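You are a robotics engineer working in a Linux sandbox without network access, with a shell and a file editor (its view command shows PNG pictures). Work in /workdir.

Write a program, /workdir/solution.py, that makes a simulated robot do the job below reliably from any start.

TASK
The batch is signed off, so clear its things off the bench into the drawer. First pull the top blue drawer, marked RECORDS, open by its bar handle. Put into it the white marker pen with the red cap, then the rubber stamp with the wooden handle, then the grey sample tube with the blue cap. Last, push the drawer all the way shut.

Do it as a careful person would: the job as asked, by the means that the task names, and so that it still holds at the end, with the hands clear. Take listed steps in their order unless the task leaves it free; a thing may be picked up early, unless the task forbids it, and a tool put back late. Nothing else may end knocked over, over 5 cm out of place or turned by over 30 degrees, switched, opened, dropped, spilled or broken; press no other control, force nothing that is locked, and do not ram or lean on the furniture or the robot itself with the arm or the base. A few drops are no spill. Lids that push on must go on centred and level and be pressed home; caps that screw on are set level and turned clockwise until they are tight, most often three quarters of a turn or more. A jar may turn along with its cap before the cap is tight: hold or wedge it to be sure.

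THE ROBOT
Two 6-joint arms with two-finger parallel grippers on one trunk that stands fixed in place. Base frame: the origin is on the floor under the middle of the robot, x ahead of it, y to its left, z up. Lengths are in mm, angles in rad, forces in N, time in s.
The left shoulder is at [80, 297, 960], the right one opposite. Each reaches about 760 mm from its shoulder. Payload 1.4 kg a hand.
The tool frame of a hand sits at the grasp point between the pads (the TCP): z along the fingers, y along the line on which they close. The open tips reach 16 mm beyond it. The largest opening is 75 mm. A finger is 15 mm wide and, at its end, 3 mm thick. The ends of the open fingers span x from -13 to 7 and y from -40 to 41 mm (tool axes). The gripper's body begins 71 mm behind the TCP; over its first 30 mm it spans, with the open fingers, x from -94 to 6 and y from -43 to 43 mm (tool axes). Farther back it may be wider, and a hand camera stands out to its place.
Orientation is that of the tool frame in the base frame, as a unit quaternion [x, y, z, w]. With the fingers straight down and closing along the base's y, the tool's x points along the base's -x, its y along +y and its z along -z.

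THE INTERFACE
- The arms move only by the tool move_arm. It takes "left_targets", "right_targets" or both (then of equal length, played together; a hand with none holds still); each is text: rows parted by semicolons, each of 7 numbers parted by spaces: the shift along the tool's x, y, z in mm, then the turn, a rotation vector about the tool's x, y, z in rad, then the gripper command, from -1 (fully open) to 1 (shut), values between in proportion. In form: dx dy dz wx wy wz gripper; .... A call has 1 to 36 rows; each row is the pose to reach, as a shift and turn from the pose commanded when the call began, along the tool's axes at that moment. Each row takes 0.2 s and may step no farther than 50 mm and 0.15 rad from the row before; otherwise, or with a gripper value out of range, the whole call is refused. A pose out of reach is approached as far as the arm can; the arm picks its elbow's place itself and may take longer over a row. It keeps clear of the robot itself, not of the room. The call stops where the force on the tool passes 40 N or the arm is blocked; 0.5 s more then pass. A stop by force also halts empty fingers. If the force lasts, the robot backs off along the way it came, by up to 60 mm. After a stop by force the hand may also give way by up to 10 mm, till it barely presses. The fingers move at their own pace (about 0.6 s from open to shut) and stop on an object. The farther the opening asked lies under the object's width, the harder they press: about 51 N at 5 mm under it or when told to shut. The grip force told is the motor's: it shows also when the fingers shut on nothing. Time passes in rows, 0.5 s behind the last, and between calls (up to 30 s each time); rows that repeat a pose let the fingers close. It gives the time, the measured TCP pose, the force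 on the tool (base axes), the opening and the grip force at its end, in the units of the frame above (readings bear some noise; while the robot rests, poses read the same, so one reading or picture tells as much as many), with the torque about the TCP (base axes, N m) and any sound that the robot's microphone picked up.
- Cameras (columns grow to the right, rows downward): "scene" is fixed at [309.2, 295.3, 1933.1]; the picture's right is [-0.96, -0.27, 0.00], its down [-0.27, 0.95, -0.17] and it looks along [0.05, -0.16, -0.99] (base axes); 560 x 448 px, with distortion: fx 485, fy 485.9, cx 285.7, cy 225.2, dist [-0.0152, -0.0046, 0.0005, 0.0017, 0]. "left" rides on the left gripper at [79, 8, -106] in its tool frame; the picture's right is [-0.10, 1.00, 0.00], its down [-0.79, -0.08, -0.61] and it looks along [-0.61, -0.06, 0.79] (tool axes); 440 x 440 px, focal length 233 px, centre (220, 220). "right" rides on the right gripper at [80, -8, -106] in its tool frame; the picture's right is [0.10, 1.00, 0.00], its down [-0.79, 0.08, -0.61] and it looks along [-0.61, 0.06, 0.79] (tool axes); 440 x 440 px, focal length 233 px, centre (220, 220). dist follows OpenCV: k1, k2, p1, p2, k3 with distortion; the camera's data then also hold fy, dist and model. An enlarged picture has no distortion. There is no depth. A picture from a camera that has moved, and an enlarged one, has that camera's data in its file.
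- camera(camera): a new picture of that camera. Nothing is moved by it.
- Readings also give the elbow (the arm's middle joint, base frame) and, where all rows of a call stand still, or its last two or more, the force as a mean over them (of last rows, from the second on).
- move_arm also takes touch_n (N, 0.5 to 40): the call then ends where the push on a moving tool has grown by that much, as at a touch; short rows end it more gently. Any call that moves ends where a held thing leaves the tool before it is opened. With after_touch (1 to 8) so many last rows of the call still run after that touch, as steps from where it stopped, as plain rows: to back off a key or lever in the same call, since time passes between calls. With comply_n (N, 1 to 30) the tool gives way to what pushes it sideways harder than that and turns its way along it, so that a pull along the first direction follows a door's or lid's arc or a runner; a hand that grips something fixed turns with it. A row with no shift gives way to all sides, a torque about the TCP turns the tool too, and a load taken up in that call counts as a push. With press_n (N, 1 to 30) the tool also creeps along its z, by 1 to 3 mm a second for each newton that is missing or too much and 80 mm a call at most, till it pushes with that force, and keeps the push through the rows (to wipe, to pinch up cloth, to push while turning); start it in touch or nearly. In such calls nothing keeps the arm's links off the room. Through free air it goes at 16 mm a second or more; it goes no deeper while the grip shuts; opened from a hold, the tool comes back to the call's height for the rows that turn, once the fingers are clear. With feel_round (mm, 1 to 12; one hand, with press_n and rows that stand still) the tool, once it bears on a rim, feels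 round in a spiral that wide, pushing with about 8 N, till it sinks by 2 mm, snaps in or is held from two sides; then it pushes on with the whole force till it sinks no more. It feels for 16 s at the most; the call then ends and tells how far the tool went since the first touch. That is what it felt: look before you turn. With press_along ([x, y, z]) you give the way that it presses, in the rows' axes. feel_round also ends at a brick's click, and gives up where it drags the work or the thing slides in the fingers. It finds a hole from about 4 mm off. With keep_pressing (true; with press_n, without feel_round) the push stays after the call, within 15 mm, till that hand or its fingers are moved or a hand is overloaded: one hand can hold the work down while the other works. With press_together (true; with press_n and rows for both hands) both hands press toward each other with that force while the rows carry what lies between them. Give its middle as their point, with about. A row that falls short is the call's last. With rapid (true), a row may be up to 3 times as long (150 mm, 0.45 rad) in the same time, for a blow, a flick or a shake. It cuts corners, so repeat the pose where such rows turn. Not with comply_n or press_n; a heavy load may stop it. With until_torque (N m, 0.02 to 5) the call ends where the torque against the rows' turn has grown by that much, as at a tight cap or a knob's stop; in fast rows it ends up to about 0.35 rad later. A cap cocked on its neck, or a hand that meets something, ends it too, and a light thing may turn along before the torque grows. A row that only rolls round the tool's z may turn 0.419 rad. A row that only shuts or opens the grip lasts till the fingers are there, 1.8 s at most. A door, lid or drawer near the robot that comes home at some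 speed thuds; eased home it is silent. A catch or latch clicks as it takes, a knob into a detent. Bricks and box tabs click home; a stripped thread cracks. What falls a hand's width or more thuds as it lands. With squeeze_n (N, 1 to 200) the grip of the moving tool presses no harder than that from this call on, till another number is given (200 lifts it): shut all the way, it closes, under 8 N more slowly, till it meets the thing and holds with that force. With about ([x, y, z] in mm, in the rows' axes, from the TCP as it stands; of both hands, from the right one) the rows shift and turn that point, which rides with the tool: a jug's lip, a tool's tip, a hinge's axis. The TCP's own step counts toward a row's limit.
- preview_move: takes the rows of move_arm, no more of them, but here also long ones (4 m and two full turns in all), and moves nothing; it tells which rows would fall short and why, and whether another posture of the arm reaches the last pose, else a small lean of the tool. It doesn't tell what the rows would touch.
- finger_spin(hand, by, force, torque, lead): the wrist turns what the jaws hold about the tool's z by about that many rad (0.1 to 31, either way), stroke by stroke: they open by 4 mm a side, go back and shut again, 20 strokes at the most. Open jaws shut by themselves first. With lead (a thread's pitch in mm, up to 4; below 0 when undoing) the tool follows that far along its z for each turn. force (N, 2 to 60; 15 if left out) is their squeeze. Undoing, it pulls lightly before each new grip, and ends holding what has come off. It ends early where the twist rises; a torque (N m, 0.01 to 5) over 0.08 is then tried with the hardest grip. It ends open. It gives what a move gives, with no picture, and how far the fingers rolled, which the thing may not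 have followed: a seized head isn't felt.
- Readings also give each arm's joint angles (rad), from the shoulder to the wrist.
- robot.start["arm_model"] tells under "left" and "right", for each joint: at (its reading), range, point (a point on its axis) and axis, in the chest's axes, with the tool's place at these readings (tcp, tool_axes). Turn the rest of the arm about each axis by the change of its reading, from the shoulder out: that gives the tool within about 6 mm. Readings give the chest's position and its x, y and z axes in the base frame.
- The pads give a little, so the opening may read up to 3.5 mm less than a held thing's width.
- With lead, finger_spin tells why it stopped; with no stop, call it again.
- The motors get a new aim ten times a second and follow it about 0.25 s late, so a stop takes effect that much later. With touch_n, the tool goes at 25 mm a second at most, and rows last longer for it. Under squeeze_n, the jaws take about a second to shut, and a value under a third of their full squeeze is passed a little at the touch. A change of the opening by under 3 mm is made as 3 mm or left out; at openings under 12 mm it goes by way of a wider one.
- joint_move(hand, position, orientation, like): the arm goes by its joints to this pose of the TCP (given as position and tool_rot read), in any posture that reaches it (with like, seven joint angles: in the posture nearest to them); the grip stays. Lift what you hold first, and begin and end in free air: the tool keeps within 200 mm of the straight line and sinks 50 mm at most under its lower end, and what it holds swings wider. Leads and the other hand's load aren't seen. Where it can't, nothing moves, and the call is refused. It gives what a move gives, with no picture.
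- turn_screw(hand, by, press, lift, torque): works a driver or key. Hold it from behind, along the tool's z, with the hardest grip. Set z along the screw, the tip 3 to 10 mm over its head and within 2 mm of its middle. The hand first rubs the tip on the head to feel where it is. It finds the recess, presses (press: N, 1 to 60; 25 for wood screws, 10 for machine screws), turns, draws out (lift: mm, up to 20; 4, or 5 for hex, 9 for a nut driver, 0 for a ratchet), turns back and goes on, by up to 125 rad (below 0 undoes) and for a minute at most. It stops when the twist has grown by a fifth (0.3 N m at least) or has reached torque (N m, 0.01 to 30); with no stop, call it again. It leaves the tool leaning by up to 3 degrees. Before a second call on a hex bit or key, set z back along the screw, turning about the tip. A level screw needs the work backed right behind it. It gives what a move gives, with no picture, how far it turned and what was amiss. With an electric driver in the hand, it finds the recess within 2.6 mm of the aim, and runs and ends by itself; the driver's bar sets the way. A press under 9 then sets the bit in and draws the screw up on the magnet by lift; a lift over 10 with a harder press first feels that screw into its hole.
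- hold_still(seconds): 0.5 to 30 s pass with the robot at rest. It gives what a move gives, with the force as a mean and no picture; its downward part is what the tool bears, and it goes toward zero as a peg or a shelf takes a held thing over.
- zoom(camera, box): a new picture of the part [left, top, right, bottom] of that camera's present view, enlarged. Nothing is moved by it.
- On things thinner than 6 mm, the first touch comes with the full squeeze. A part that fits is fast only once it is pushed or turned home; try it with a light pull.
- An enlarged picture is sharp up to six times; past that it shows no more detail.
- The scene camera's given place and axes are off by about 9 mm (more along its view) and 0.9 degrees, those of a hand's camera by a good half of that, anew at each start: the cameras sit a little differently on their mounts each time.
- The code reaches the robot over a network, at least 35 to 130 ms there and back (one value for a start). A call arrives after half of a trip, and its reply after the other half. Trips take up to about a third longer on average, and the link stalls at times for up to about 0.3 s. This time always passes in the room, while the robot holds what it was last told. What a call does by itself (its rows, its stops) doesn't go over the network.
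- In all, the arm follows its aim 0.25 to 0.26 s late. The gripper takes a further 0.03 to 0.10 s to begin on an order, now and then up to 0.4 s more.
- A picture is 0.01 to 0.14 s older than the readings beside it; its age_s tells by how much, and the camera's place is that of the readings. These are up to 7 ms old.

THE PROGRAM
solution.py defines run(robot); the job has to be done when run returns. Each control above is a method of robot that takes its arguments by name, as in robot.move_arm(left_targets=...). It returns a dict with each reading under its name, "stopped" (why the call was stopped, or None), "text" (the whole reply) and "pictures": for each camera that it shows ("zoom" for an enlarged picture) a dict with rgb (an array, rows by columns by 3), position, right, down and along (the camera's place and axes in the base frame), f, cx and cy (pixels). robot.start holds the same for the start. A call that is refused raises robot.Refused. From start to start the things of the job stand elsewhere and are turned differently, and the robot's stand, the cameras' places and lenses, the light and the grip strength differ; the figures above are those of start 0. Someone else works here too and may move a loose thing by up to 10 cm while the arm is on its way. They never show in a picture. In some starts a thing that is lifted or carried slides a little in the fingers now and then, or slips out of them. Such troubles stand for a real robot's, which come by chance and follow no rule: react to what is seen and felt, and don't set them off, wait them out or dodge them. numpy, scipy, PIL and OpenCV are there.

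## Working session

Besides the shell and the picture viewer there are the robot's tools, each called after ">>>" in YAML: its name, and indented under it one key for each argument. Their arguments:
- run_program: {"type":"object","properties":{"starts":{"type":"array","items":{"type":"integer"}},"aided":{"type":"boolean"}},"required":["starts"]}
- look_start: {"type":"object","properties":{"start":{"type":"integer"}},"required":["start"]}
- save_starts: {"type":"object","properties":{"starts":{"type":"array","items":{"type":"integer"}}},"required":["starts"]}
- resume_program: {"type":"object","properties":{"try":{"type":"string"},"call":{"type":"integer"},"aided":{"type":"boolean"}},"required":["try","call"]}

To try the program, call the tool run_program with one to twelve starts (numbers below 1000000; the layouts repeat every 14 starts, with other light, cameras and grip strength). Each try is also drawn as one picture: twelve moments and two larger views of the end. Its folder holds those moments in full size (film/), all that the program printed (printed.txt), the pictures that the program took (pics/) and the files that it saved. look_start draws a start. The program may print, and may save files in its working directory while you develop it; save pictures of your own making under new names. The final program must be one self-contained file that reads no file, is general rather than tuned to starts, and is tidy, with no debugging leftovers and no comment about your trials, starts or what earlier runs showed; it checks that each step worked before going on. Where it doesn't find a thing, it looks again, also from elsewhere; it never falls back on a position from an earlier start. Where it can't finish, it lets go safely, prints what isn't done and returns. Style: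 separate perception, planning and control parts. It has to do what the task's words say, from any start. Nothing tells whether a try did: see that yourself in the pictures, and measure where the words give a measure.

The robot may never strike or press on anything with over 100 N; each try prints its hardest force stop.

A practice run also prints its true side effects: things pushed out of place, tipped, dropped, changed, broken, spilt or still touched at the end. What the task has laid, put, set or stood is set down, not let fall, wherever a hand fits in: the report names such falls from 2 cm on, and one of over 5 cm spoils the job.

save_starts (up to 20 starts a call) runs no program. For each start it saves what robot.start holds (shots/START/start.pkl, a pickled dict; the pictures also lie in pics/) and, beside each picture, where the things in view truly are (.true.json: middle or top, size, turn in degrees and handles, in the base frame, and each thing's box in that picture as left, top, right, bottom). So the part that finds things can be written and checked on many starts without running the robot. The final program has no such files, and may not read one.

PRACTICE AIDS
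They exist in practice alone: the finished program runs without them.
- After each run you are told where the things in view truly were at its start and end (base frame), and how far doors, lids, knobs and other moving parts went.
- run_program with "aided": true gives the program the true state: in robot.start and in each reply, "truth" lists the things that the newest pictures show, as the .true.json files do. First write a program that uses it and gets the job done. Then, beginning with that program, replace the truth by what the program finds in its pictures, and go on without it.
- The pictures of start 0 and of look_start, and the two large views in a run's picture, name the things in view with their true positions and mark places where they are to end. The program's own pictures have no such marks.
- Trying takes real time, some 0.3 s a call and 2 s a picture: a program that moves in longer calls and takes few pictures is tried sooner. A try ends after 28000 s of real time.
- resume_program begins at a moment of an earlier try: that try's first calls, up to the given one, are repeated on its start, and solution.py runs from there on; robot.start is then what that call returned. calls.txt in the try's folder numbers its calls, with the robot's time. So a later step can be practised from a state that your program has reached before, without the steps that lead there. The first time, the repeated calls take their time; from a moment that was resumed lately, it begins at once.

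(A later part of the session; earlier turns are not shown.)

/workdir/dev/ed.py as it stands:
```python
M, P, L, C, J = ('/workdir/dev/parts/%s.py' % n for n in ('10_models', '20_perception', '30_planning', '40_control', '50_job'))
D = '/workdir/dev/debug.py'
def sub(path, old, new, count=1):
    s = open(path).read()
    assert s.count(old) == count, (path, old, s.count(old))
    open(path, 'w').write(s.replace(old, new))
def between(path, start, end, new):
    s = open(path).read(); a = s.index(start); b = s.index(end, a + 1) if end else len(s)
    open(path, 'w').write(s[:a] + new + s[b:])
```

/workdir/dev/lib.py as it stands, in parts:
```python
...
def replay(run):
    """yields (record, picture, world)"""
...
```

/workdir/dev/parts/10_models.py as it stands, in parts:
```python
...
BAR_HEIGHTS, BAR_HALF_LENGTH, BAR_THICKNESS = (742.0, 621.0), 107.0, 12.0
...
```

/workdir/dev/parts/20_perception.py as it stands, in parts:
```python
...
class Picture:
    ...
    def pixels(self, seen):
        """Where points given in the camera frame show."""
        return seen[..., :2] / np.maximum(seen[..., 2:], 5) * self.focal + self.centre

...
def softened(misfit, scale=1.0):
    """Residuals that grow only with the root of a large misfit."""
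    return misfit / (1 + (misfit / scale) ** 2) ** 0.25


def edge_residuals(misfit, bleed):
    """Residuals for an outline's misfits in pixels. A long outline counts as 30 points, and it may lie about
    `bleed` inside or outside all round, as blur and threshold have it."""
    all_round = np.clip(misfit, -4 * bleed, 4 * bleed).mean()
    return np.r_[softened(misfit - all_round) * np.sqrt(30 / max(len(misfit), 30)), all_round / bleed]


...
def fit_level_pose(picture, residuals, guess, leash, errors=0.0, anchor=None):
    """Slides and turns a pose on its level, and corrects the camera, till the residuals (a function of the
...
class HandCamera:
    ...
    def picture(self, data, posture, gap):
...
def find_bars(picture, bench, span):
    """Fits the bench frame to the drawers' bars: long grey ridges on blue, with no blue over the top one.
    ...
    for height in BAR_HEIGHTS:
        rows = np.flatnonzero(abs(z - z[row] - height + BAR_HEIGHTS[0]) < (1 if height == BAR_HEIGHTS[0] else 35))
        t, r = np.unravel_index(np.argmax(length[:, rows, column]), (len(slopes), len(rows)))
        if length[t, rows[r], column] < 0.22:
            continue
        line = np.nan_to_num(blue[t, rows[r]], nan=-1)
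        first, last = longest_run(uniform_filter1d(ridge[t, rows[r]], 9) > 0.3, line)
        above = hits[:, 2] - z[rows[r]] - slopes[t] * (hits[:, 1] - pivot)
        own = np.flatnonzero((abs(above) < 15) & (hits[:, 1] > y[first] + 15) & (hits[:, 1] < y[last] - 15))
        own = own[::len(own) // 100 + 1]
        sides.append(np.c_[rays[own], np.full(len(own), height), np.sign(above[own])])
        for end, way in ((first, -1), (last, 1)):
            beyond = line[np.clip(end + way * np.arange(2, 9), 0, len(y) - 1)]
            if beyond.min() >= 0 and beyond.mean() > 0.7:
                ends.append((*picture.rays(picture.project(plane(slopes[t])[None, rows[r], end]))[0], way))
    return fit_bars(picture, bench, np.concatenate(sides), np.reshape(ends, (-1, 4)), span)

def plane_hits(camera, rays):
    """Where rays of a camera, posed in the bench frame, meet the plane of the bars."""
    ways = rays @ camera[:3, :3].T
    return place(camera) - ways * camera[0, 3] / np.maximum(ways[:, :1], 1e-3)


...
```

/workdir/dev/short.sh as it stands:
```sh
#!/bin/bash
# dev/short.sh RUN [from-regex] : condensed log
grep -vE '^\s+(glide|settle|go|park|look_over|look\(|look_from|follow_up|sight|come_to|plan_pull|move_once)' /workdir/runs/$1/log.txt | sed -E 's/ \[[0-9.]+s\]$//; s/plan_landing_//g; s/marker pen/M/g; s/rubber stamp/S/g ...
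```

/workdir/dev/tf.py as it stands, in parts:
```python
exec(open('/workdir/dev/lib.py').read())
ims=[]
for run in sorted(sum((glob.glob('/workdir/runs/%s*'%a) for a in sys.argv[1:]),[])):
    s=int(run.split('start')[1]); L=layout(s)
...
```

>>> run_program:
  starts: [51,53,56,57,58,59,60,61,62,65,66,67]

```text
start 51: the program ran to its end; ended at 231 s after 135 calls; force stops 0; side effects: none; picture: runs/021_start51/film.png
truly, at the start (base frame, mm): top right drawer middle [771.0, -5.0, 702.0], slid to 0.0 (shut 0.0, open 400.0); marker pen middle [626.0, 497.0, 859.0], turned -106.0 degrees; rubber stamp middle [754.0, 189.0, 889.0], turned 177.0 degrees; short tool tube middle [646.0, 373.0, 897.0], turned 157.0 degrees; clamp switch middle [723.0, -285.0, 950.0], turned to 0.0 degrees (shut 0.0, open 60.0); time dial middle [723.0, -195.0, 950.0], turned to 0.0 degrees (shut 0.0, open 120.0); tube cap middle [646.0, 373.0, 940.0], turned 157.0 degrees; park key middle [726.0, -290.0, 1050.0], slid to -0.0 (shut 0.0, open 4.0); reference key middle [726.0, -225.0, 1050.0], slid to -0.0 (shut 0.0, open 4.0); main switch middle [724.0, -105.0, 950.0], turned to 90.0 degrees (shut 0.0, open 90.0); emergency stop middle [703.0, -330.0, 1130.0], slid to -0.0 (shut 0.0, open 8.0); stop key middle [726.0, -160.0, 1050.0], slid to -0.0 (shut 0.0, open 4.0); start key middle [726.0, -95.0, 1050.0], slid to -0.0 (shut 0.0, open 4.0)
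truly, at the end (base frame, mm): top right drawer middle [771.0, -5.0, 702.0], slid to -0.0 (shut 0.0, open 400.0); marker pen middle [754.0, -136.0, 686.0], turned 104.0 degrees; rubber stamp middle [786.0, -52.0, 716.0], turned 141.0 degrees; short tool tube middle [738.0, 29.0, 724.0], turned 58.0 degrees; emergency stop middle [703.0, -330.0, 1130.0], slid to -0.0 (shut 0.0, open 8.0); clamp switch middle [723.0, -285.0, 950.0], turned to 0.0 degrees (shut 0.0, open 60.0); park key middle [726.0, -290.0, 1050.0], slid to -0.0 (shut 0.0, open 4.0); reference key middle [726.0, -225.0, 1050.0], slid to -0.0 (shut 0.0, open 4.0); time dial middle [723.0, -195.0, 950.0], turned to 0.0 degrees (shut 0.0, open 120.0); stop key middle [726.0, -160.0, 1050.0], slid to -0.0 (shut 0.0, open 4.0)
truly, parts that move: top right drawer slides from 0 (shut) to 400 (open) mm: 0 at the start, 0 to 258.4 on the way, -0 at the end; clamp switch turns from 0 (shut) to 60 (open) degrees: 0 at the start, 0 to 0 on the way, 0 at the end; time dial turns from 0 (shut) to 120 (open) degrees: 0 at the start, 0 to 0 on the way, 0 at the end; park key slides from 0 (shut) to 4 (open) mm: -0 at the start, -0 to -0 on the way, -0 at the end; reference key slides from 0 (shut) to 4 (open) mm: -0 at the start, -0 to -0 on the way, -0 at the end; main switch turns from 0 (shut) to 90 (open) degrees: 90 at the start, 90 to 90 on the way, 90 at the end; emergency stop slides from 0 (shut) to 8 (open) mm: -0 at the start, -0 to -0 on the way, -0 at the end; stop key slides from 0 (shut) to 4 (open) mm: -0 at the start, -0 to -0 on the way, -0 at the end
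The marker pen, the rubber stamp and the sample tube are in the drawer, and it is shut.

start 53: the program ran to its end; ended at 272 s after 155 calls; force stops 0; side effects: none; picture: runs/021_start53/film.png
truly, at the start (base frame, mm): top right drawer middle [832.0, 471.0, 702.0], slid to 0.0 (shut 0.0, open 400.0); marker pen middle [416.0, 834.0, 859.0], turned -52.0 degrees; rubber stamp middle [655.0, 621.0, 889.0], turned 17.0 degrees; short tool tube middle [602.0, 542.0, 897.0], turned -67.0 degrees; tube cap middle [602.0, 542.0, 940.0], turned -67.0 degrees
truly, at the end (base frame, mm): top right drawer middle [832.0, 471.0, 702.0], slid to -0.0 (shut 0.0, open 400.0); marker pen middle [835.0, 597.0, 686.0], turned -92.0 degrees; rubber stamp middle [922.0, 475.0, 693.0], turned 48.0 degrees; short tool tube middle [850.0, 433.0, 724.0], turned -144.0 degrees
truly, parts that move: top right drawer slides from 0 (shut) to 400 (open) mm: 0 at the start, 0 to 337.2 on the way, -0 at the end; start key slides from 0 (shut) to 4 (open) mm: -0 at the start, -0 to -0 on the way, -0 at the end; main switch turns from 0 (shut) to 90 (open) degrees: 90 at the start, 90 to 90 on the way, 90 at the end; stop key slides from 0 (shut) to 4 (open) mm: -0 at the start, -0 to -0 on the way, -0 at the end; time dial turns from 0 (shut) to 120 (open) degrees: 0 at the start, 0 to 0 on the way, 0 at the end; second right drawer slides from 0 (shut) to 400 (open) mm: 0 at the start, 0 to 0 on the way, 0 at the end; clamp switch turns from 0 (shut) to 60 (open) degrees: 0 at the start, 0 to 0 on the way, 0 at the end; reference key slides from 0 (shut) to 4 (open) mm: -0 at the start, -0 to -0 on the way, -0 at the end
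The marker pen, the rubber stamp and the sample tube are in the drawer, and it is shut.

start 56: the program ran to its end; ended at 223 s after 129 calls; force stops 0; side effects: none; picture: runs/021_start56/film.png
truly, at the start (base frame, mm): top right drawer middle [761.0, 188.0, 702.0], slid to 0.0 (shut 0.0, open 400.0); marker pen middle [375.0, 483.0, 859.0], turned 170.0 degrees; rubber stamp middle [497.0, 252.0, 889.0], turned -69.0 degrees; short tool tube middle [564.0, 431.0, 897.0], turned -168.0 degrees; tube cap middle [564.0, 431.0, 940.0], turned -168.0 degrees; tool pallet middle [417.0, 785.0, 870.0], turned -45.0 degrees; long sample mill middle [474.0, 771.0, 919.0], turned 15.0 degrees; short sample mill middle [431.0, 813.0, 899.0], turned -15.0 degrees; pulse key middle [616.0, 510.0, 909.0], slid to -0.0 (shut 0.0, open 4.0)
truly, at the end (base frame, mm): top right drawer middle [761.0, 188.0, 702.0], slid to -0.0 (shut 0.0, open 400.0); rubber stamp middle [777.0, 226.0, 716.0], turned -140.0 degrees; short tool tube middle [813.0, 115.0, 724.0], turned 83.0 degrees
truly, parts that move: top right drawer slides from 0 (shut) to 400 (open) mm: 0 at the start, 0 to 337.7 on the way, -0 at the end; pulse key slides from 0 (shut) to 4 (open) mm: -0 at the start, -0 to -0 on the way, -0 at the end; start key slides from 0 (shut) to 4 (open) mm: -0 at the start, -0 to -0 on the way, -0 at the end; main switch turns from 0 (shut) to 90 (open) degrees: 90 at the start, 90 to 90 on the way, 90 at the end; stop key slides from 0 (shut) to 4 (open) mm: -0 at the start, -0 to -0 on the way, -0 at the end; time dial turns from 0 (shut) to 120 (open) degrees: 0 at the start, 0 to 0 on the way, 0 at the end; reference key slides from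 0 (shut) to 4 (open) mm: -0 at the start, -0 to -0 on the way, -0 at the end; second right drawer slides from 0 (shut) to 400 (open) mm: 0 at the start, 0 to 0 on the way, 0 at the end
The marker pen, the rubber stamp and the sample tube are in the drawer, and it is shut.

start 57: the program ran to its end; ended at 240 s after 129 calls; force stops 0; side effects: none; picture: runs/021_start57/film.png
truly, at the start (base frame, mm): top right drawer middle [761.0, 188.0, 702.0], slid to 0.0 (shut 0.0, open 400.0); marker pen middle [291.0, 528.0, 859.0], turned 7.0 degrees; rubber stamp middle [525.0, 200.0, 889.0], turned 76.0 degrees; short tool tube middle [409.0, 494.0, 897.0], turned 16.0 degrees; tube cap middle [409.0, 494.0, 940.0], turned 16.0 degrees; pulse key middle [616.0, 510.0, 909.0], slid to -0.0 (shut 0.0, open 4.0)
truly, at the end (base frame, mm): top right drawer middle [761.0, 188.0, 702.0], slid to 0.0 (shut 0.0, open 400.0); rubber stamp middle [694.0, 177.0, 716.0], turned 28.0 degrees; short tool tube middle [811.0, 141.0, 724.0], turned -60.0 degrees
truly, parts that move: top right drawer slides from 0 (shut) to 400 (open) mm: 0 at the start, 0 to 336.7 on the way, 0 at the end; pulse key slides from 0 (shut) to 4 (open) mm: -0 at the start, -0 to -0 on the way, -0 at the end; start key slides from 0 (shut) to 4 (open) mm: -0 at the start, -0 to -0 on the way, -0 at the end; main switch turns from 0 (shut) to 90 (open) degrees: 90 at the start, 90 to 90 on the way, 90 at the end; time dial turns from 0 (shut) to 120 (open) degrees: 0 at the start, 0 to 0 on the way, 0 at the end; second right drawer slides from 0 (shut) to 400 (open) mm: 0 at the start, 0 to 0 on the way, 0 at the end; stop key slides from 0 (shut) to 4 (open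) mm: -0 at the start, -0 to -0 on the way, -0 at the end; clamp switch turns from 0 (shut) to 60 (open) degrees: 0 at the start, 0 to 0 on the way, 0 at the end
The marker pen, the rubber stamp and the sample tube are in the drawer, and it is shut.

start 58: the program ran to its end; ended at 229 s after 125 calls; force stops 0; side effects: none; picture: runs/021_start58/film.png
truly, at the start (base frame, mm): top right drawer middle [761.0, 188.0, 702.0], slid to 0.0 (shut 0.0, open 400.0); marker pen middle [372.0, 485.0, 859.0], turned 174.0 degrees; rubber stamp middle [476.0, 353.0, 889.0], turned 142.0 degrees; short tool tube middle [523.0, 269.0, 897.0], turned 48.0 degrees; tool pallet middle [417.0, 785.0, 870.0], turned -45.0 degrees; long sample mill middle [474.0, 771.0, 919.0], turned 15.0 degrees; short sample mill middle [431.0, 813.0, 899.0], turned -15.0 degrees; tube cap middle [523.0, 269.0, 940.0], turned 48.0 degrees; pulse key middle [616.0, 510.0, 909.0], slid to -0.0 (shut 0.0, open 4.0)
truly, at the end (base frame, mm): top right drawer middle [761.0, 188.0, 702.0], slid to -0.0 (shut 0.0, open 400.0); marker pen middle [664.0, 237.0, 686.0], turned 175.0 degrees; rubber stamp middle [711.0, 138.0, 716.0], turned 116.0 degrees; short tool tube middle [659.0, 332.0, 724.0], turned -13.0 degrees
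truly, parts that move: top right drawer slides from 0 (shut) to 400 (open) mm: 0 at the start, 0 to 334.2 on the way, -0 at the end; pulse key slides from 0 (shut) to 4 (open) mm: -0 at the start, -0 to -0 on the way, -0 at the end; start key slides from 0 (shut) to 4 (open) mm: -0 at the start, -0 to -0 on the way, -0 at the end; main switch turns from 0 (shut) to 90 (open) degrees: 90 at the start, 90 to 90 on the way, 90 at the end; stop key slides from 0 (shut) to 4 (open) mm: -0 at the start, -0 to -0 on the way, -0 at the end; time dial turns from 0 (shut) to 120 (open) degrees: 0 at the start, 0 to 0 on the way, 0 at the end; second right drawer slides from 0 (shut) to 400 (open) mm: 0 at the start, 0 to 0 on the way, 0 at the end; clamp switch turns from 0 (shut) to 60 (open) degrees: 0 at the start, 0 to 0 on the way, 0 at the end
The marker pen, the rubber stamp and the sample tube are in the drawer, and it is shut.

start 59: the program ran to its end; ended at 253 s after 132 calls; force stops 0; side effects: none; picture: runs/021_start59/film.png
truly, at the start (base frame, mm): top right drawer middle [832.0, 188.0, 702.0], slid to 0.0 (shut 0.0, open 400.0); marker pen middle [381.0, 421.0, 859.0], turned -171.0 degrees; rubber stamp middle [524.0, 392.0, 889.0], turned 30.0 degrees; short tool tube middle [525.0, 322.0, 897.0], turned 136.0 degrees; tube cap middle [525.0, 322.0, 940.0], turned 136.0 degrees
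truly, at the end (base frame, mm): top right drawer middle [832.0, 188.0, 702.0], slid to -0.0 (shut 0.0, open 400.0); marker pen middle [754.0, 213.0, 686.0], turned 163.0 degrees; short tool tube middle [811.0, 106.0, 724.0], turned 151.0 degrees
truly, parts that move: top right drawer slides from 0 (shut) to 400 (open) mm: 0 at the start, 0 to 333.5 on the way, -0 at the end; main switch turns from 0 (shut) to 90 (open) degrees: 90 at the start, 90 to 90 on the way, 90 at the end; start key slides from 0 (shut) to 4 (open) mm: -0 at the start, -0 to -0 on the way, -0 at the end; stop key slides from 0 (shut) to 4 (open) mm: -0 at the start, -0 to -0 on the way, -0 at the end; time dial turns from 0 (shut) to 120 (open) degrees: 0 at the start, 0 to 0 on the way, 0 at the end; second right drawer slides from 0 (shut) to 400 (open) mm: 0 at the start, 0 to 0 on the way, 0 at the end; third right drawer slides from 0 (shut) to 400 (open) mm: 0 at the start, 0 to 0 on the way, 0 at the end; clamp switch turns from 0 (shut) to 60 (open) degrees: 0 at the start, 0 to 0 on the way, 0 at the end
The marker pen, the rubber stamp and the sample tube are in the drawer, and it is shut.

start 60: the program ran to its end; ended at 243 s after 132 calls; force stops 0; side effects: none; picture: runs/021_start60/film.png
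truly, at the start (base frame, mm): top right drawer middle [761.0, 188.0, 702.0], slid to 0.0 (shut 0.0, open 400.0); marker pen middle [334.0, 500.0, 859.0], turned -104.0 degrees; rubber stamp middle [467.0, 434.0, 889.0], turned -82.0 degrees; short tool tube middle [407.0, 391.0, 897.0], turned -168.0 degrees; tube cap middle [407.0, 391.0, 940.0], turned -168.0 degrees; pulse key middle [616.0, 510.0, 909.0], slid to -0.0 (shut 0.0, open 4.0)
truly, at the end (base frame, mm): top right drawer middle [761.0, 188.0, 702.0], slid to -0.0 (shut 0.0, open 400.0); rubber stamp middle [688.0, 175.0, 716.0], turned -169.0 degrees; short tool tube middle [798.0, 167.0, 724.0], turned -171.0 degrees
truly, parts that move: top right drawer slides from 0 (shut) to 400 (open) mm: 0 at the start, 0 to 336 on the way, -0 at the end; pulse key slides from 0 (shut) to 4 (open) mm: -0 at the start, -0 to -0 on the way, -0 at the end; main switch turns from 0 (shut) to 90 (open) degrees: 90 at the start, 90 to 90 on the way, 90 at the end; time dial turns from 0 (shut) to 120 (open) degrees: 0 at the start, 0 to 0 on the way, 0 at the end; second right drawer slides from 0 (shut) to 400 (open) mm: 0 at the start, 0 to 0 on the way, 0 at the end; start key slides from 0 (shut) to 4 (open) mm: -0 at the start, -0 to -0 on the way, -0 at the end; stop key slides from 0 (shut) to 4 (open) mm: -0 at the start, -0 to -0 on the way, -0 at the end; clamp switch turns from 0 (shut) to 60 (open) degrees: 0 at the start, 0 to 0 on the way, 0 at the end
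The marker pen, the rubber stamp and the sample tube are in the drawer, and it is shut.

start 61: the program ran to its end; ended at 227 s after 125 calls; force stops 0; side effects: none; picture: runs/021_start61/film.png
truly, at the start (base frame, mm): top right drawer middle [832.0, 118.0, 702.0], slid to 0.0 (shut 0.0, open 400.0); marker pen middle [464.0, 328.0, 859.0], turned 21.0 degrees; rubber stamp middle [607.0, 243.0, 889.0], turned 125.0 degrees; short tool tube middle [549.0, 381.0, 897.0], turned -134.0 degrees; tube cap middle [549.0, 381.0, 940.0], turned -134.0 degrees
truly, at the end (base frame, mm): top right drawer middle [832.0, 118.0, 702.0], slid to 0.0 (shut 0.0, open 400.0); marker pen middle [712.0, 179.0, 686.0], turned -93.0 degrees; rubber stamp middle [839.0, 174.0, 716.0], turned 73.0 degrees; short tool tube middle [646.0, 198.0, 724.0], turned -110.0 degrees
truly, parts that move: top right drawer slides from 0 (shut) to 400 (open) mm: 0 at the start, 0 to 339 on the way, 0 at the end; start key slides from 0 (shut) to 4 (open) mm: -0 at the start, -0 to -0 on the way, -0 at the end; main switch turns from 0 (shut) to 90 (open) degrees: 90 at the start, 90 to 90 on the way, 90 at the end; stop key slides from 0 (shut) to 4 (open) mm: -0 at the start, -0 to -0 on the way, -0 at the end; time dial turns from 0 (shut) to 120 (open) degrees: 0 at the start, 0 to 0 on the way, 0 at the end; second right drawer slides from 0 (shut) to 400 (open) mm: 0 at the start, 0 to 0 on the way, 0 at the end; reference key slides from 0 (shut) to 4 (open) mm: -0 at the start, -0 to -0 on the way, -0 at the end; clamp switch turns from 0 (shut) to 60 (open) degrees: 0 at the start, 0 to 0 on the way, 0 at the end
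The marker pen, the rubber stamp and the sample tube are in the drawer, and it is shut.

start 62: the program ran to its end; ended at 233 s after 133 calls; force stops 0; side effects: none; picture: runs/021_start62/film.png
truly, at the start (base frame, mm): top right drawer middle [655.0, 721.0, 702.0], slid to 0.0 (shut 0.0, open 400.0); marker pen middle [213.0, 598.0, 859.0], turned -163.0 degrees; rubber stamp middle [409.0, 664.0, 889.0], turned 26.0 degrees; short tool tube middle [313.0, 649.0, 897.0], turned 155.0 degrees; tube cap middle [313.0, 649.0, 940.0], turned 155.0 degrees; tool pallet middle [-10.0, 900.0, 870.0], turned 0.0 degrees
truly, at the end (base frame, mm): top right drawer middle [655.0, 721.0, 702.0], slid to -0.0 (shut 0.0, open 400.0); marker pen middle [599.0, 672.0, 687.0], turned 147.0 degrees; top right drawer top [655.0, 760.0, 677.0], turned 0.0 degrees; rubber stamp middle [659.0, 739.0, 716.0], turned -1.0 degrees; short tool tube middle [490.0, 633.0, 724.0], turned -157.0 degrees
truly, parts that move: top right drawer slides from 0 (shut) to 400 (open) mm: 0 at the start, 0 to 329.4 on the way, -0 at the end; start key slides from 0 (shut) to 4 (open) mm: -0 at the start, -0 to -0 on the way, -0 at the end; main switch turns from 0 (shut) to 90 (open) degrees: 90 at the start, 90 to 90 on the way, 90 at the end; stop key slides from 0 (shut) to 4 (open) mm: -0 at the start, -0 to -0 on the way, -0 at the end; time dial turns from 0 (shut) to 120 (open) degrees: 0 at the start, 0 to 0 on the way, 0 at the end; second right drawer slides from 0 (shut) to 400 (open) mm: 0 at the start, 0 to 0 on the way, 0 at the end; third right drawer slides from 0 (shut) to 400 (open) mm: 0 at the start, 0 to 0 on the way, 0 at the end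; bath key slides from 0 (shut) to 4 (open) mm: -0 at the start, -0 to -0 on the way, -0 at the end
The marker pen, the rubber stamp and the sample tube are in the drawer, and it is shut.

start 65: the program ran to its end; ended at 233 s after 137 calls; force stops 0; side effects: none; picture: runs/021_start65/film.png
truly, at the start (base frame, mm): top right drawer middle [771.0, -5.0, 702.0], slid to 0.0 (shut 0.0, open 400.0); marker pen middle [626.0, 497.0, 859.0], turned -106.0 degrees; rubber stamp middle [754.0, 189.0, 889.0], turned 177.0 degrees; short tool tube middle [646.0, 373.0, 897.0], turned 157.0 degrees; clamp switch middle [723.0, -285.0, 950.0], turned to 0.0 degrees (shut 0.0, open 60.0); time dial middle [723.0, -195.0, 950.0], turned to 0.0 degrees (shut 0.0, open 120.0); tube cap middle [646.0, 373.0, 940.0], turned 157.0 degrees; main switch middle [724.0, -105.0, 950.0], turned to 90.0 degrees (shut 0.0, open 90.0); stop key middle [726.0, -160.0, 1050.0], slid to -0.0 (shut 0.0, open 4.0); start key middle [726.0, -95.0, 1050.0], slid to -0.0 (shut 0.0, open 4.0)
truly, at the end (base frame, mm): top right drawer middle [771.0, -5.0, 702.0], slid to -0.0 (shut 0.0, open 400.0); short tool tube middle [746.0, 170.0, 724.0], turned -139.0 degrees
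truly, parts that move: top right drawer slides from 0 (shut) to 400 (open) mm: 0 at the start, 0 to 278.6 on the way, -0 at the end; clamp switch turns from 0 (shut) to 60 (open) degrees: 0 at the start, 0 to 0 on the way, 0 at the end; time dial turns from 0 (shut) to 120 (open) degrees: 0 at the start, 0 to 0 on the way, 0 at the end; main switch turns from 0 (shut) to 90 (open) degrees: 90 at the start, 90 to 90 on the way, 90 at the end; stop key slides from 0 (shut) to 4 (open) mm: -0 at the start, -0 to -0 on the way, -0 at the end; start key slides from 0 (shut) to 4 (open) mm: -0 at the start, -0 to -0 on the way, -0 at the end; second right drawer slides from 0 (shut) to 400 (open) mm: 0 at the start, 0 to 0 on the way, 0 at the end; third right drawer slides from 0 (shut) to 400 (open) mm: 0 at the start, 0 to 0 on the way, 0 at the end
The marker pen, the rubber stamp and the sample tube are in the drawer, and it is shut.

start 66: the program ran to its end; ended at 279 s after 178 calls; force stops 0; side effects: none; picture: runs/021_start66/film.png
truly, at the start (base frame, mm): top right drawer middle [832.0, 471.0, 702.0], slid to 0.0 (shut 0.0, open 400.0); marker pen middle [431.0, 806.0, 859.0], turned 173.0 degrees; rubber stamp middle [489.0, 596.0, 889.0], turned 124.0 degrees; short tool tube middle [376.0, 730.0, 897.0], turned -150.0 degrees; tube cap middle [376.0, 730.0, 940.0], turned -150.0 degrees
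truly, at the end (base frame, mm): top right drawer middle [832.0, 471.0, 702.0], slid to -0.0 (shut 0.0, open 400.0); marker pen middle [934.0, 480.0, 685.0], turned 134.0 degrees; rubber stamp middle [809.0, 498.0, 716.0], turned 73.0 degrees; short tool tube middle [856.0, 402.0, 724.0], turned 152.0 degrees
truly, parts that move: top right drawer slides from 0 (shut) to 400 (open) mm: 0 at the start, 0 to 337 on the way, -0 at the end; main switch turns from 0 (shut) to 90 (open) degrees: 90 at the start, 90 to 90 on the way, 90 at the end; time dial turns from 0 (shut) to 120 (open) degrees: 0 at the start, 0 to 0 on the way, 0 at the end; start key slides from 0 (shut) to 4 (open) mm: -0 at the start, -0 to -0 on the way, -0 at the end; stop key slides from 0 (shut) to 4 (open) mm: -0 at the start, -0 to -0 on the way, -0 at the end; second right drawer slides from 0 (shut) to 400 (open) mm: 0 at the start, 0 to 0 on the way, 0 at the end; clamp switch turns from 0 (shut) to 60 (open) degrees: 0 at the start, 0 to 0 on the way, 0 at the end; reference key slides from 0 (shut) to 4 (open) mm: -0 at the start, -0 to -0 on the way, -0 at the end
The marker pen, the rubber stamp and the sample tube are in the drawer, and it is shut.

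start 67: the program ran to its end; ended at 225 s after 130 calls; force stops 0; side effects: none; picture: runs/021_start67/film.png
truly, at the start (base frame, mm): top right drawer middle [832.0, 471.0, 702.0], slid to 0.0 (shut 0.0, open 400.0); marker pen middle [416.0, 834.0, 859.0], turned -52.0 degrees; rubber stamp middle [655.0, 621.0, 889.0], turned 17.0 degrees; short tool tube middle [602.0, 542.0, 897.0], turned -67.0 degrees; tube cap middle [602.0, 542.0, 940.0], turned -67.0 degrees
truly, at the end (base frame, mm): top right drawer middle [832.0, 471.0, 702.0], slid to -0.0 (shut 0.0, open 400.0); marker pen middle [939.0, 428.0, 687.0], turned 162.0 degrees; top right drawer top [859.0, 499.0, 677.0], turned -45.0 degrees; rubber stamp middle [838.0, 410.0, 716.0], turned -66.0 degrees; short tool tube middle [818.0, 532.0, 724.0], turned -85.0 degrees
truly, parts that move: top right drawer slides from 0 (shut) to 400 (open) mm: 0 at the start, 0 to 335.5 on the way, -0 at the end; start key slides from 0 (shut) to 4 (open) mm: -0 at the start, -0 to -0 on the way, -0 at the end; main switch turns from 0 (shut) to 90 (open) degrees: 90 at the start, 90 to 90 on the way, 90 at the end; stop key slides from 0 (shut) to 4 (open) mm: -0 at the start, -0 to -0 on the way, -0 at the end; time dial turns from 0 (shut) to 120 (open) degrees: 0 at the start, 0 to 0 on the way, 0 at the end; second right drawer slides from 0 (shut) to 400 (open) mm: 0 at the start, 0 to 0 on the way, 0 at the end; clamp switch turns from 0 (shut) to 60 (open) degrees: 0 at the start, 0 to 0 on the way, 0 at the end; reference key slides from 0 (shut) to 4 (open) mm: -0 at the start, -0 to -0 on the way, -0 at the end
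The marker pen, the rubber stamp and the sample tube are in the drawer, and it is shut.
```

```bash
cd /workdir; python3 dev/brief.py 021; dev/short.sh 021_start53 'stow.S' | head -60
```

```text
51 L9 fe-6 | M s6.5 t36 d+6 g15.6 L+7 seen | S s4.9 t56 g31.2 L+6 seen | T s8.1 t35 g31.4 L+2 seen | home True -10.1 <thud> 
53 L11 fe-34 | M s-1.1 t44 d+9 g16.8 L+9 seen | S s3.4 t56 g31.4  SET-False <the held thing left the tool> <no sight> | S s6.1 t31 d+8 g30.1 L+2 seen-LYING | T s7.8 t42 g31.0 L+1 seen | home True -2.1 <thud> 
56 L0 fe-26 | M s8.6 t0 d+6 g16.0 L+8 seen | S s8.3 t28 g30.1 L-5 seen | T s7.4 t49 g31.1 L-8 seen | home True -9.2 
57 L1 fe-22 | M s8.2 t0 d-2 g16.0 L-0 seen | S s8.5 t21 g29.4 L-2 seen | T s7.8 t42 g31.0 L-4 seen | home True 0.3 <thud> 
58 L2 fe-10 | M s8.6 t0 d+5 g16.1 L+6 seen | S s8.3 t28 g30.0 L+7 seen | T s8.5 t21 g30.6 L-8 seen | home True -2.5 
59 L3 fe-54 | M s8.2 t20 d+4 g16.1 L+9 seen | S s7.5 t21 g29.5 L-4 seen | T s7.4 t49 g30.4 L-1 seen <no go> | home True -4.2 
60 L4 fe-22 | M s8.5 t10 d+6 g16.0 L+10 seen | S s8.3 t28 g30.1 L+7 seen | T s7.8 t42 g30.2 L+1 seen | home True -2.3 
61 L5 fe4 | M s7.8 t21 d-2 g15.9 L+2 seen | S s7.4 t49 g29.9 L+8 seen | T s8.3 t28 g30.7 L-3 seen | home True -1.1 <thud> 
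62 L6 <no sight_bar> <no sight_bar> fe-34 | M s8.2 t20 d+4 g15.9 L-1 seen | S s8.1 t35 g30.2 L+1 seen | T s8.6 t14 g30.9 L-4 seen | home True -0.5 
65 L9 fe36 | M s5.6 t36 d+3 g15.9 L+2 seen | S s4.9 t56 g29.7 L+1 seen | T s7.8 t35 g31.2 L+1 seen | home True -11.1 
66 L10 fe-18 | T s8.3 t28 g31.4 BENCH L-3 <no line_up> | M s3.0 t37 d+6 g16.6 L+2 seen | S s8.3 t28 g30.4 L-2 seen | T s8.3 t28 g30.7 L-6 seen | home True -1.2 
67 L11 fe-32 | M s-3.0 t37 d+10 g16.8 L+2 seen | S s3.5 t56 g30.0 L-2 seen | T s7.8 t42 g30.8 L-4 seen | home True -0.9 
stow(S)->None 
 #16 S [669. 628. 875.] h21 c7 e0.0
 #17 T [616. 548. 898.] h-1 c1 e0.0
 #18 T [616. 548. 898.] h0 c2 e0.3 jump[-1.9 -2.2 -3.5]
 #18 S [667. 626. 875.] h21 c7 e1.0 jump[0.2 1.1 2.9]
 choose_move(S)->(G(S s3.4 gap75 tilt56),in_drawer) 
 line_up(G(S s3.4 gap75 tilt56))->ok 
 #19 T [617. 551. 898.] h55 c5 e2.2 jump[-1.8 9.3 -1.2]
 #19 S [667. 628. 875.] h20 c6 e3.2 jump[-1.9 -3.1 2.1]
 #20 T [619. 548. 898.] h113 c4 e2.2 jump[ 2.6 2.9 -1.7]
 #20 S [667. 626. 875.] h21 c9 e6.3 jump[-2.7 -0.6 1.1]
 take(G(S s3.4 gap75 tilt56))->True 
 shut(25)->None lag[ 0.3 -0.3 1. ] gap31.4 F5 t114
 set_down(G(S s3.4 gap75 tilt56),in_drawer)->False 
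 STOP stopped in row 7 (left hand): the held thing left the tool; the commanded pose is now the measured one [] [-0.8, 0
 #21 T [618. 549. 898.] h114 c2 e0.8 jump[ 2. 1.4 -3.2]
 #22 T [616. 548. 898.] h112 c1 e0.1 jump[ 1.9 1. -1.3]
 #23 S [568. 678. 866.] h-175 LYING c7 e0.0
 #24 T [616. 548. 898.] h118 c1 e0.0
 #25 T [616. 549. 898.] h121 c1 e0.2 jump[ 0.7 -1.4 -1.9]
 #25 S [564. 676. 866.] h-175 LYING c8 e0.0 jump[ 0.1 -0. -0.1]
 choose_move(S)->(G(S s6.1 gap75 tilt31),in_drawer) 
 line_up(G(S s6.1 gap75 tilt31))->ok 
 #26 S [567. 674. 866.] h-175 LYING c6 e0.3 jump[-1.9 -3. -1.4]
 #27 S [570. 672. 866.] h-175 LYING c7 e0.0 jump[ 0.4 -0.3 0.5]
 take(G(S s6.1 gap75 tilt31))->True 
 touch_down(35)->True at [525. 665. 878.] lag[ 0.6 0. -4. ] gap75.0 F8 t149
 shut(25)->None lag[ 2.9 -0.1 -9.1] gap30.1 F6 t153
 set_down(G(S s6.1 gap75 tilt31),in_drawer)->True 
 touch_down(50)->True at [676. 254. 699.] lag[ 11. 0.3 -18.2] gap30.1 F10 t172
 #28 S [708. 225. 693.] h139 LYING c5 e0.3 jump[-0.1 -3.6 -1.8]
stow(T)->None 
 #29 T [616. 548. 898.] h119 c1 e0.0
 #30 T [616. 547. 898.] h115 c1 e0.1 jump[1.4 1.3 1.2]
 choose_move(T)->(G(T s7.8 gap75 tilt42),in_drawer) 
 line_up(G(T s7.8 gap75 tilt42))->ok 
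 #31 T [616. 548. 898.] h110 c2 e0.1 jump[2.4 1.8 0.8]
 #32 T [617. 547. 898.] h108 c1 e0.3 jump[-0.6 1.7 -1.4]
 take(G(T s7.8 gap75 tilt42))->True 
 shut(25)->None lag[3.1 0.3 2. ] gap31.0 F1 t196
 set_down(G(T s7.8 gap75 tilt42),in_drawer)->True 
 touch_down(50)->True at [621. 189. 765.] lag[ 2.8 -3.2 -18.6] gap31.0 F8 t211
 #33 T [624. 188. 726.] h35 c2 e0.8 jump[-2.6 -2.3 4.2]
shut_drawer()->None 
 regain_bar(left)->None 
 grip_bar(339.8)->True 
 shut(40)->None lag[0.2 2.6 4.2] gap11.8 F2 t231
 slide_drawer(30,14.0)->True opening 37.7 lag[-6.8 -4.2 0.2] gap11.8 F12 t242
 push_home(left)->True opening -2.1 lag[-13. -11.7 0.6] gap11.8 F20 t260
 SOUND ['heard: thud']
left errors [-1.2 -0.1 0.3 -1. -1.1 0.5] [22.2 -8.9 1.7] mount [-2.9 -3. 10.1]
right errors [0. 0. 0. 0. 0. 0.] [0. 0. 0.] mount [0. 0. 0.]
```

```bash
cd /workdir; grep -H "left the tool" runs/*/log.txt | sed -E 's/the commanded pose is now the measured one//' | cut -c1-170; grep -n -B3 -A12 "left the tool" runs/021_start53/log.txt | cut -c1-160 | head -30; python3 dev/mask.py $(grep -E '#[0-9]+ bars' runs/021_start62/log.txt | sed -E 's/ *#([0-9]+).*/021_start62:\1:bars/')
```

```text
runs/014_start24/log.txt:    STOP stopped in row 5 (left hand): the held thing left the tool;  [] [4.4, 9.7, 1.8] [384.3 810.4 904.3]
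runs/016_start37/log.txt:   STOP stopped in row 5 (left hand): the held thing left the tool;  [] [-6.6, -0.9, -0.9] [645.  468.2 975.5] q [-0.23, 0.83, 0.81, 0.71, 2.02, 
runs/016_start37/log.txt:    STOP stopped in row 1 (left hand): the held thing left the tool;  [] [-3.3, -0.3, -0.4] [670.7 442.7 889.4] q [-0.22, 1.02, 0.77, 0.62, 1.86,
runs/016_start37/log.txt:    STOP stopped in row 6 (left hand): the held thing left the tool;  [] [0.4, -0.3, 0.9] [674.9 464.4 908.3] q [-0.25, 1.12, 0.49, 0.8, 1.81, 0.
runs/021_start53/log.txt:   STOP stopped in row 7 (left hand): the held thing left the tool;  [] [-0.8, 0.7, -0.1] [ 673.4  618.6 1054.3] q [-0.51, 0.88, 0.72, 0.37, 1.5,
99-   shut(25)->None lag[ 0.3 -0.3  1. ] gap31.4 F5 t114 [0.0s]
100-   glide([655. 619. 945.])->True lag[ -3.   -1.6 -12.8] gap31.0 F6 t117 [0.0s]
101-  set_down(left,G(rubber stamp s3.4 gap75 tilt56),plan_landing_in_drawer)->False  [0.3s]
102:   STOP stopped in row 7 (left hand): the held thing left the tool; the commanded pose is now the measured one [] [-0.8, 0.7, -0.1] [ 673.4  618.6 1054.3] q
103-  glide([ 635.  601. 1070.])->True lag[ 1.2 -0.9 -4.1] gap52.0 F8 t125 [0.0s]
104-  sight(left,rubber stamp)->False  [1.1s]
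105-   look_over(left,arr,rubber stamp,arr)->False  [1.1s]
106-    go(left,arr)->True [ 588.  577. 1022.] lag[1.7 0.2 3.8] gap52.0 F1 t127 [0.0s]
107-    look(left,rubber stamp)->False  [0.8s]
108-     #21 sample tube [618. 549. 898.] h114 c2 e0.8 jump[ 2.   1.4 -3.2]
109-    go(left,arr)->True [ 569.  436. 1029.] lag[ 0.4 -1.2  0.8] gap75.0 F2 t133 [0.0s]
110-    look(left,rubber stamp)->False  [0.2s]
111-     #22 sample tube [616. 548. 898.] h112 c1 e0.1 jump[ 1.9  1.  -1.3]
112- look_from_above([Kind(name='rubber stamp', col)->None  [0.4s]
113-  #23 rubber stamp [568. 678. 866.] h-175 LYING c7 e0.0
114-  #24 sample tube [616. 548. 898.] h118 c1 e0.0
021_start62:4:bars True
021_start62:5:bars True
021_start62:6:bars False
021_start62:7:bars True
021_start62:8:bars True
021_start62:9:bars False
```

View /workdir/v/t.png

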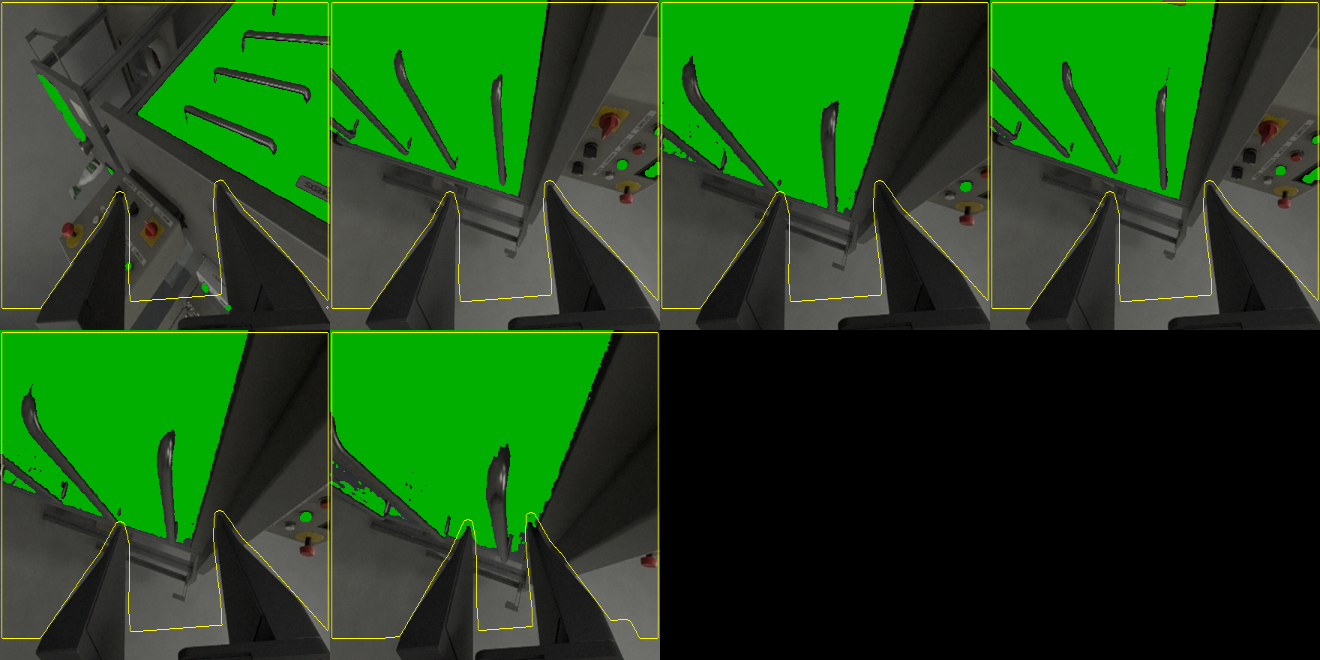

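```bash
cd /workdir; cat > /tmp/a.py <<'EOF'
exec(open('/workdir/dev/lib.py').read())
_fb=fit_bars; ims=[]
def fit_bars(picture,bench,sides,ends,span):
    def side_misfit(seen):
        camera = inv(seen)
        ways = sides[:, :3] @ camera[:3, :3].T
        to_bar = np.c_[np.full(len(sides), -camera[0, 3]), sides[:, 3] - camera[2, 3]]
        passing = (to_bar[:, 0] * ways[:, 2] - to_bar[:, 1] * ways[:, 0]) / norm(ways[:, ::2], axis=1)
        return (passing * sides[:, 4] - BAR_THICKNESS / 2) / norm(to_bar, axis=1) * picture.focal[0]
    def residuals(seen):
        end_misfit = plane_hits(inv(seen), ends[:, :3])[:, 1] - ends[:, 3] * BAR_HALF_LENGTH
        return np.r_[edge_residuals(side_misfit(seen), 1.0), softened(end_misfit / 5)]
    fit = fit_level_pose(picture, residuals, bench, (1, 6, 0.004))
    misfit = side_misfit(inv(picture.camera(fit.errors)) @ fit.pose)
    print(len(sides),len(ends),'med',np.median(misfit),'mad',np.median(abs(misfit-np.median(misfit))),'e',fit.errors@fit.errors,'c',fit.cost)
    im=((picture.rgb/255.)**.6*255).astype(np.uint8); im=cv2.resize(im,None,fx=2,fy=2)
    for s,m in zip(sides,misfit): cv2.circle(im,tuple((picture.pixels(s[:3])*2).astype(int).tolist()),2,(0,255,0) if abs(m)<1.5 else (255,0,0),-1)
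    for e in ends: cv2.circle(im,tuple((picture.pixels(e[:3])*2).astype(int).tolist()),6,(255,255,0),1)
    ims.append(im[:640,:700])
    return _fb(picture,bench,sides,ends,span)
for run,ns in (('021_start62',(6,9,8)),('020_start48',(6,15,14))):
  for r,P,w in replay('/workdir/runs/'+run):
    if r['what']=='bars' and r['n'] in ns: print(run,r['n'],find_bars(P,r['frame'],r['span']) is not None)
while len(ims)%3: ims.append(ims[0]*0)
cv2.imwrite('/workdir/v/t.png',np.vstack([np.hstack(ims[i:i+3]) for i in range(0,len(ims),3)])[...,::-1])
EOF
python3 /tmp/a.py
```

```text
186 1 med -0.02817963326000274 mad 1.0266601587237671 e 3.8762744161000926 c 30.922831621990497
021_start62 6 False
181 1 med -0.17462990813409487 mad 0.5805885052446235 e 1.4513533635756637 c 22.130909892619535
021_start62 8 True
69 1 med 0.5114725222380535 mad 1.6281843182115017 e 13.611721501746034 c 78.4891809540281
021_start62 9 False
189 1 med -0.5645932301709483 mad 0.9299081581455237 e 2.3300593397617972 c 32.462927950915635
020_start48 6 True
162 3 med -0.021243795663871922 mad 0.3984023793040985 e 2.737737106095203 c 10.946754913530073
020_start48 14 True
171 1 med -0.8381097871050921 mad 0.5805849141294853 e 2.3263082873129926 c 21.81638541382025
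020_start48 15 True
```

View /workdir/v/t.png

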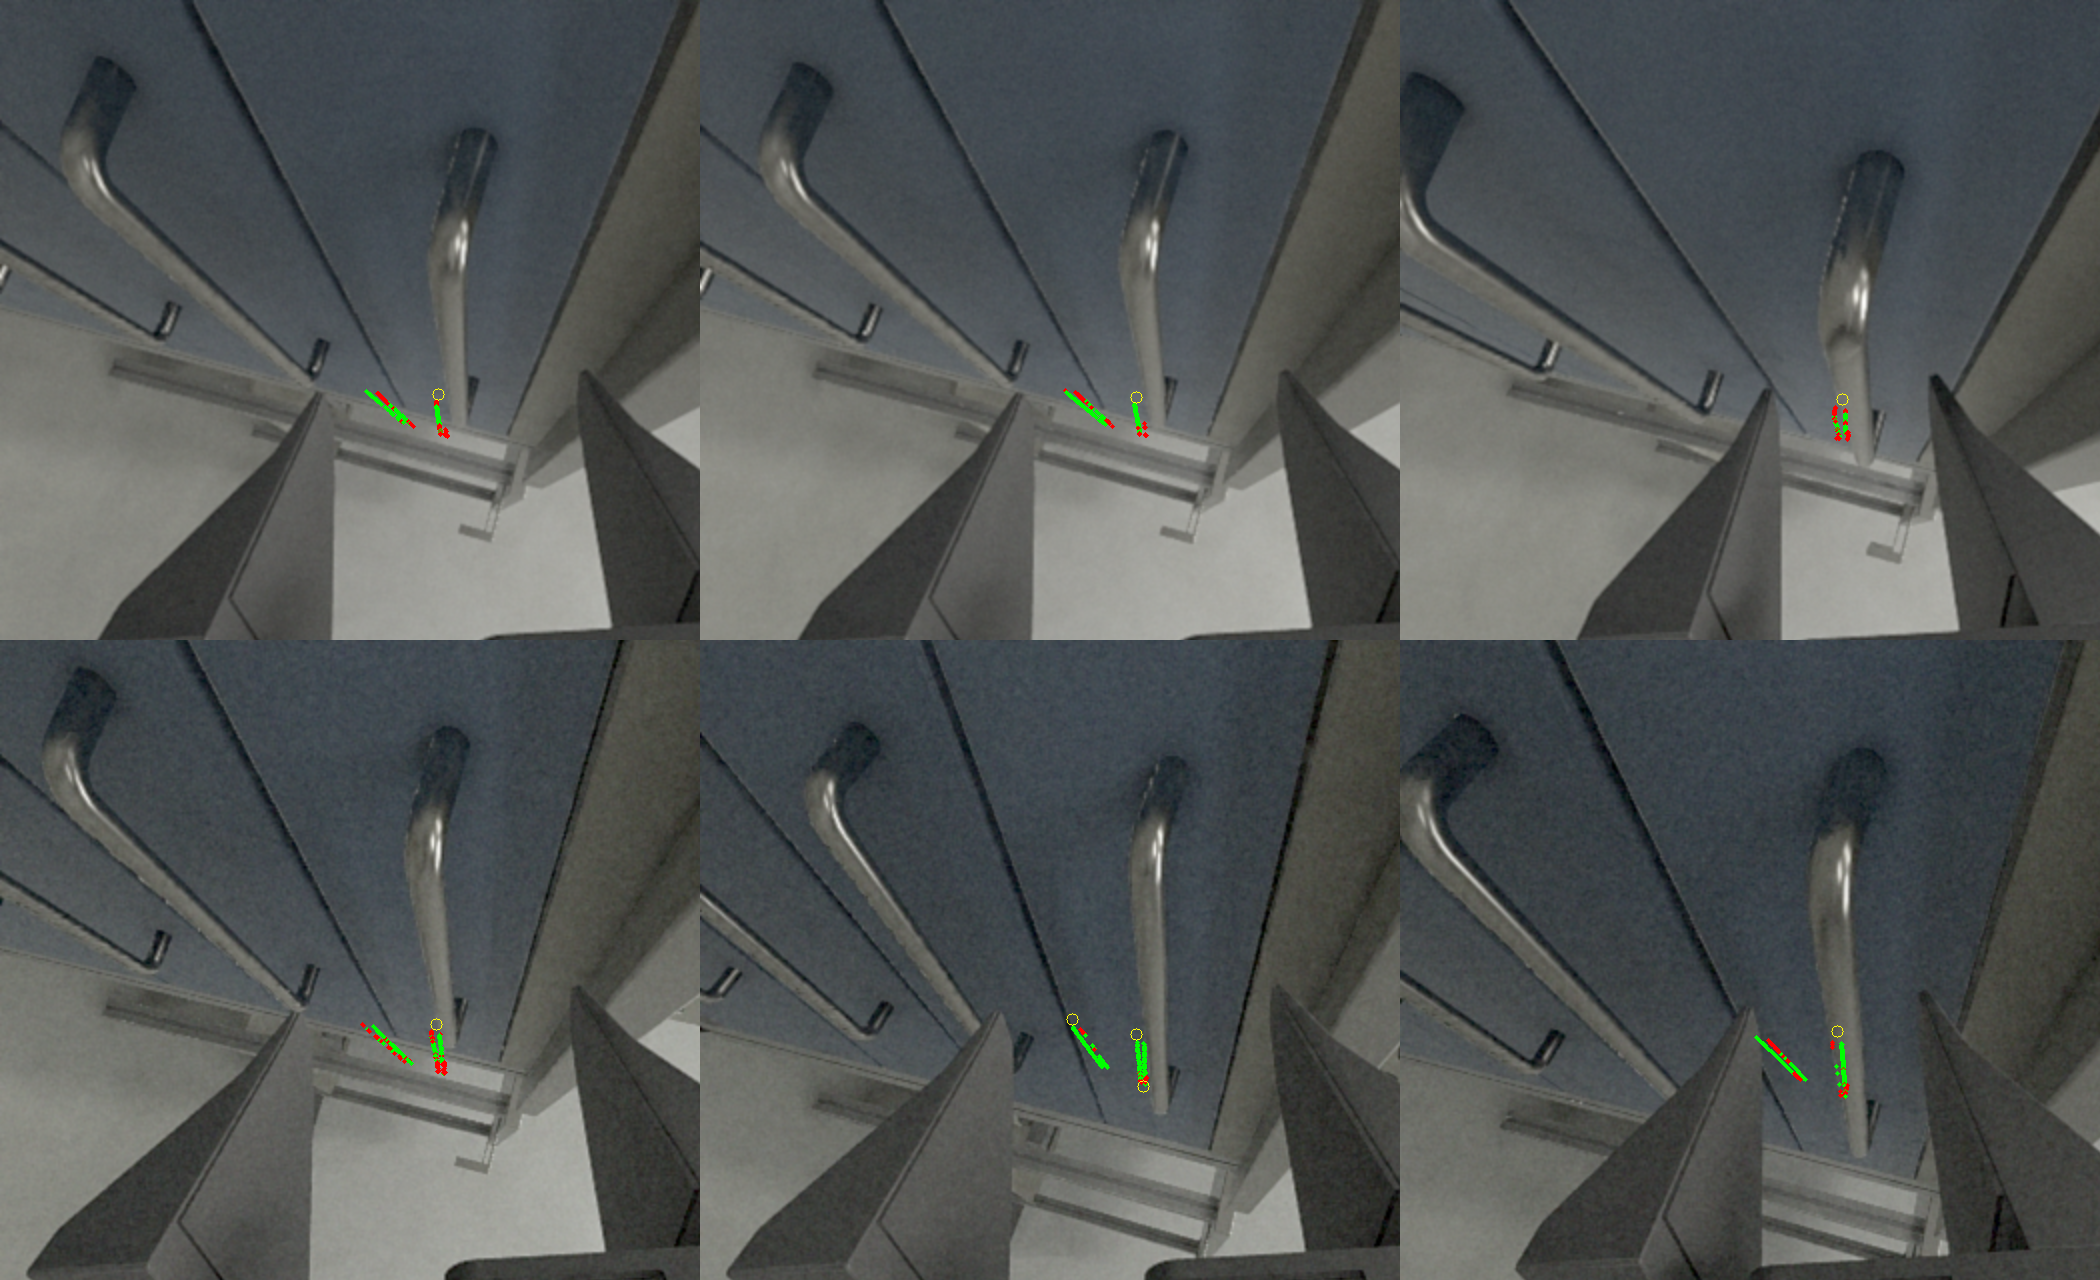

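```bash
cd /workdir; sed -i 's/picture.pixels(s\[:3\])/picture.pixels(s[:3]*100)/; s/picture.pixels(e\[:3\])/picture.pixels(e[:3]*100)/' /tmp/a.py; python3 - <<'EOF'
exec(open('dev/ed.py').read())
sub(P,'(hits[:, 1] > y[first] + 15) & (hits[:, 1] < y[last] - 15))','(hits[:, 1] > y[first] + 30) & (hits[:, 1] < y[last] - 30))')
EOF
python3 /tmp/a.py; python3 - <<'EOF'
import cv2
im=cv2.imread('/workdir/v/t.png'); cv2.imwrite('/workdir/v/t.png',cv2.resize(im,None,fx=.7,fy=.7,interpolation=cv2.INTER_AREA))
EOF
```

```text
178 1 med 0.12488943978701103 mad 0.9099087846500924 e 2.6967936199478726 c 27.05112570844658
021_start62 6 True
174 1 med -0.15231405296126171 mad 0.6578081975394414 e 1.6138259299547142 c 22.528467678317718
021_start62 8 True
84 1 med 1.096990705874966 mad 0.9764371012079954 e 10.779004901783933 c 54.149754819500764
021_start62 9 True
157 1 med -0.0157758947752016 mad 0.8637211253377813 e 3.6367516742044494 c 30.621545018902804
020_start48 6 True
177 3 med -0.5363088716310911 mad 0.4646601846982711 e 1.3750640348255654 c 11.045620901731539
020_start48 14 True
178 1 med -0.29016796311665144 mad 0.82505957011168 e 0.9692567163479036 c 22.235767446037265
020_start48 15 True
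```

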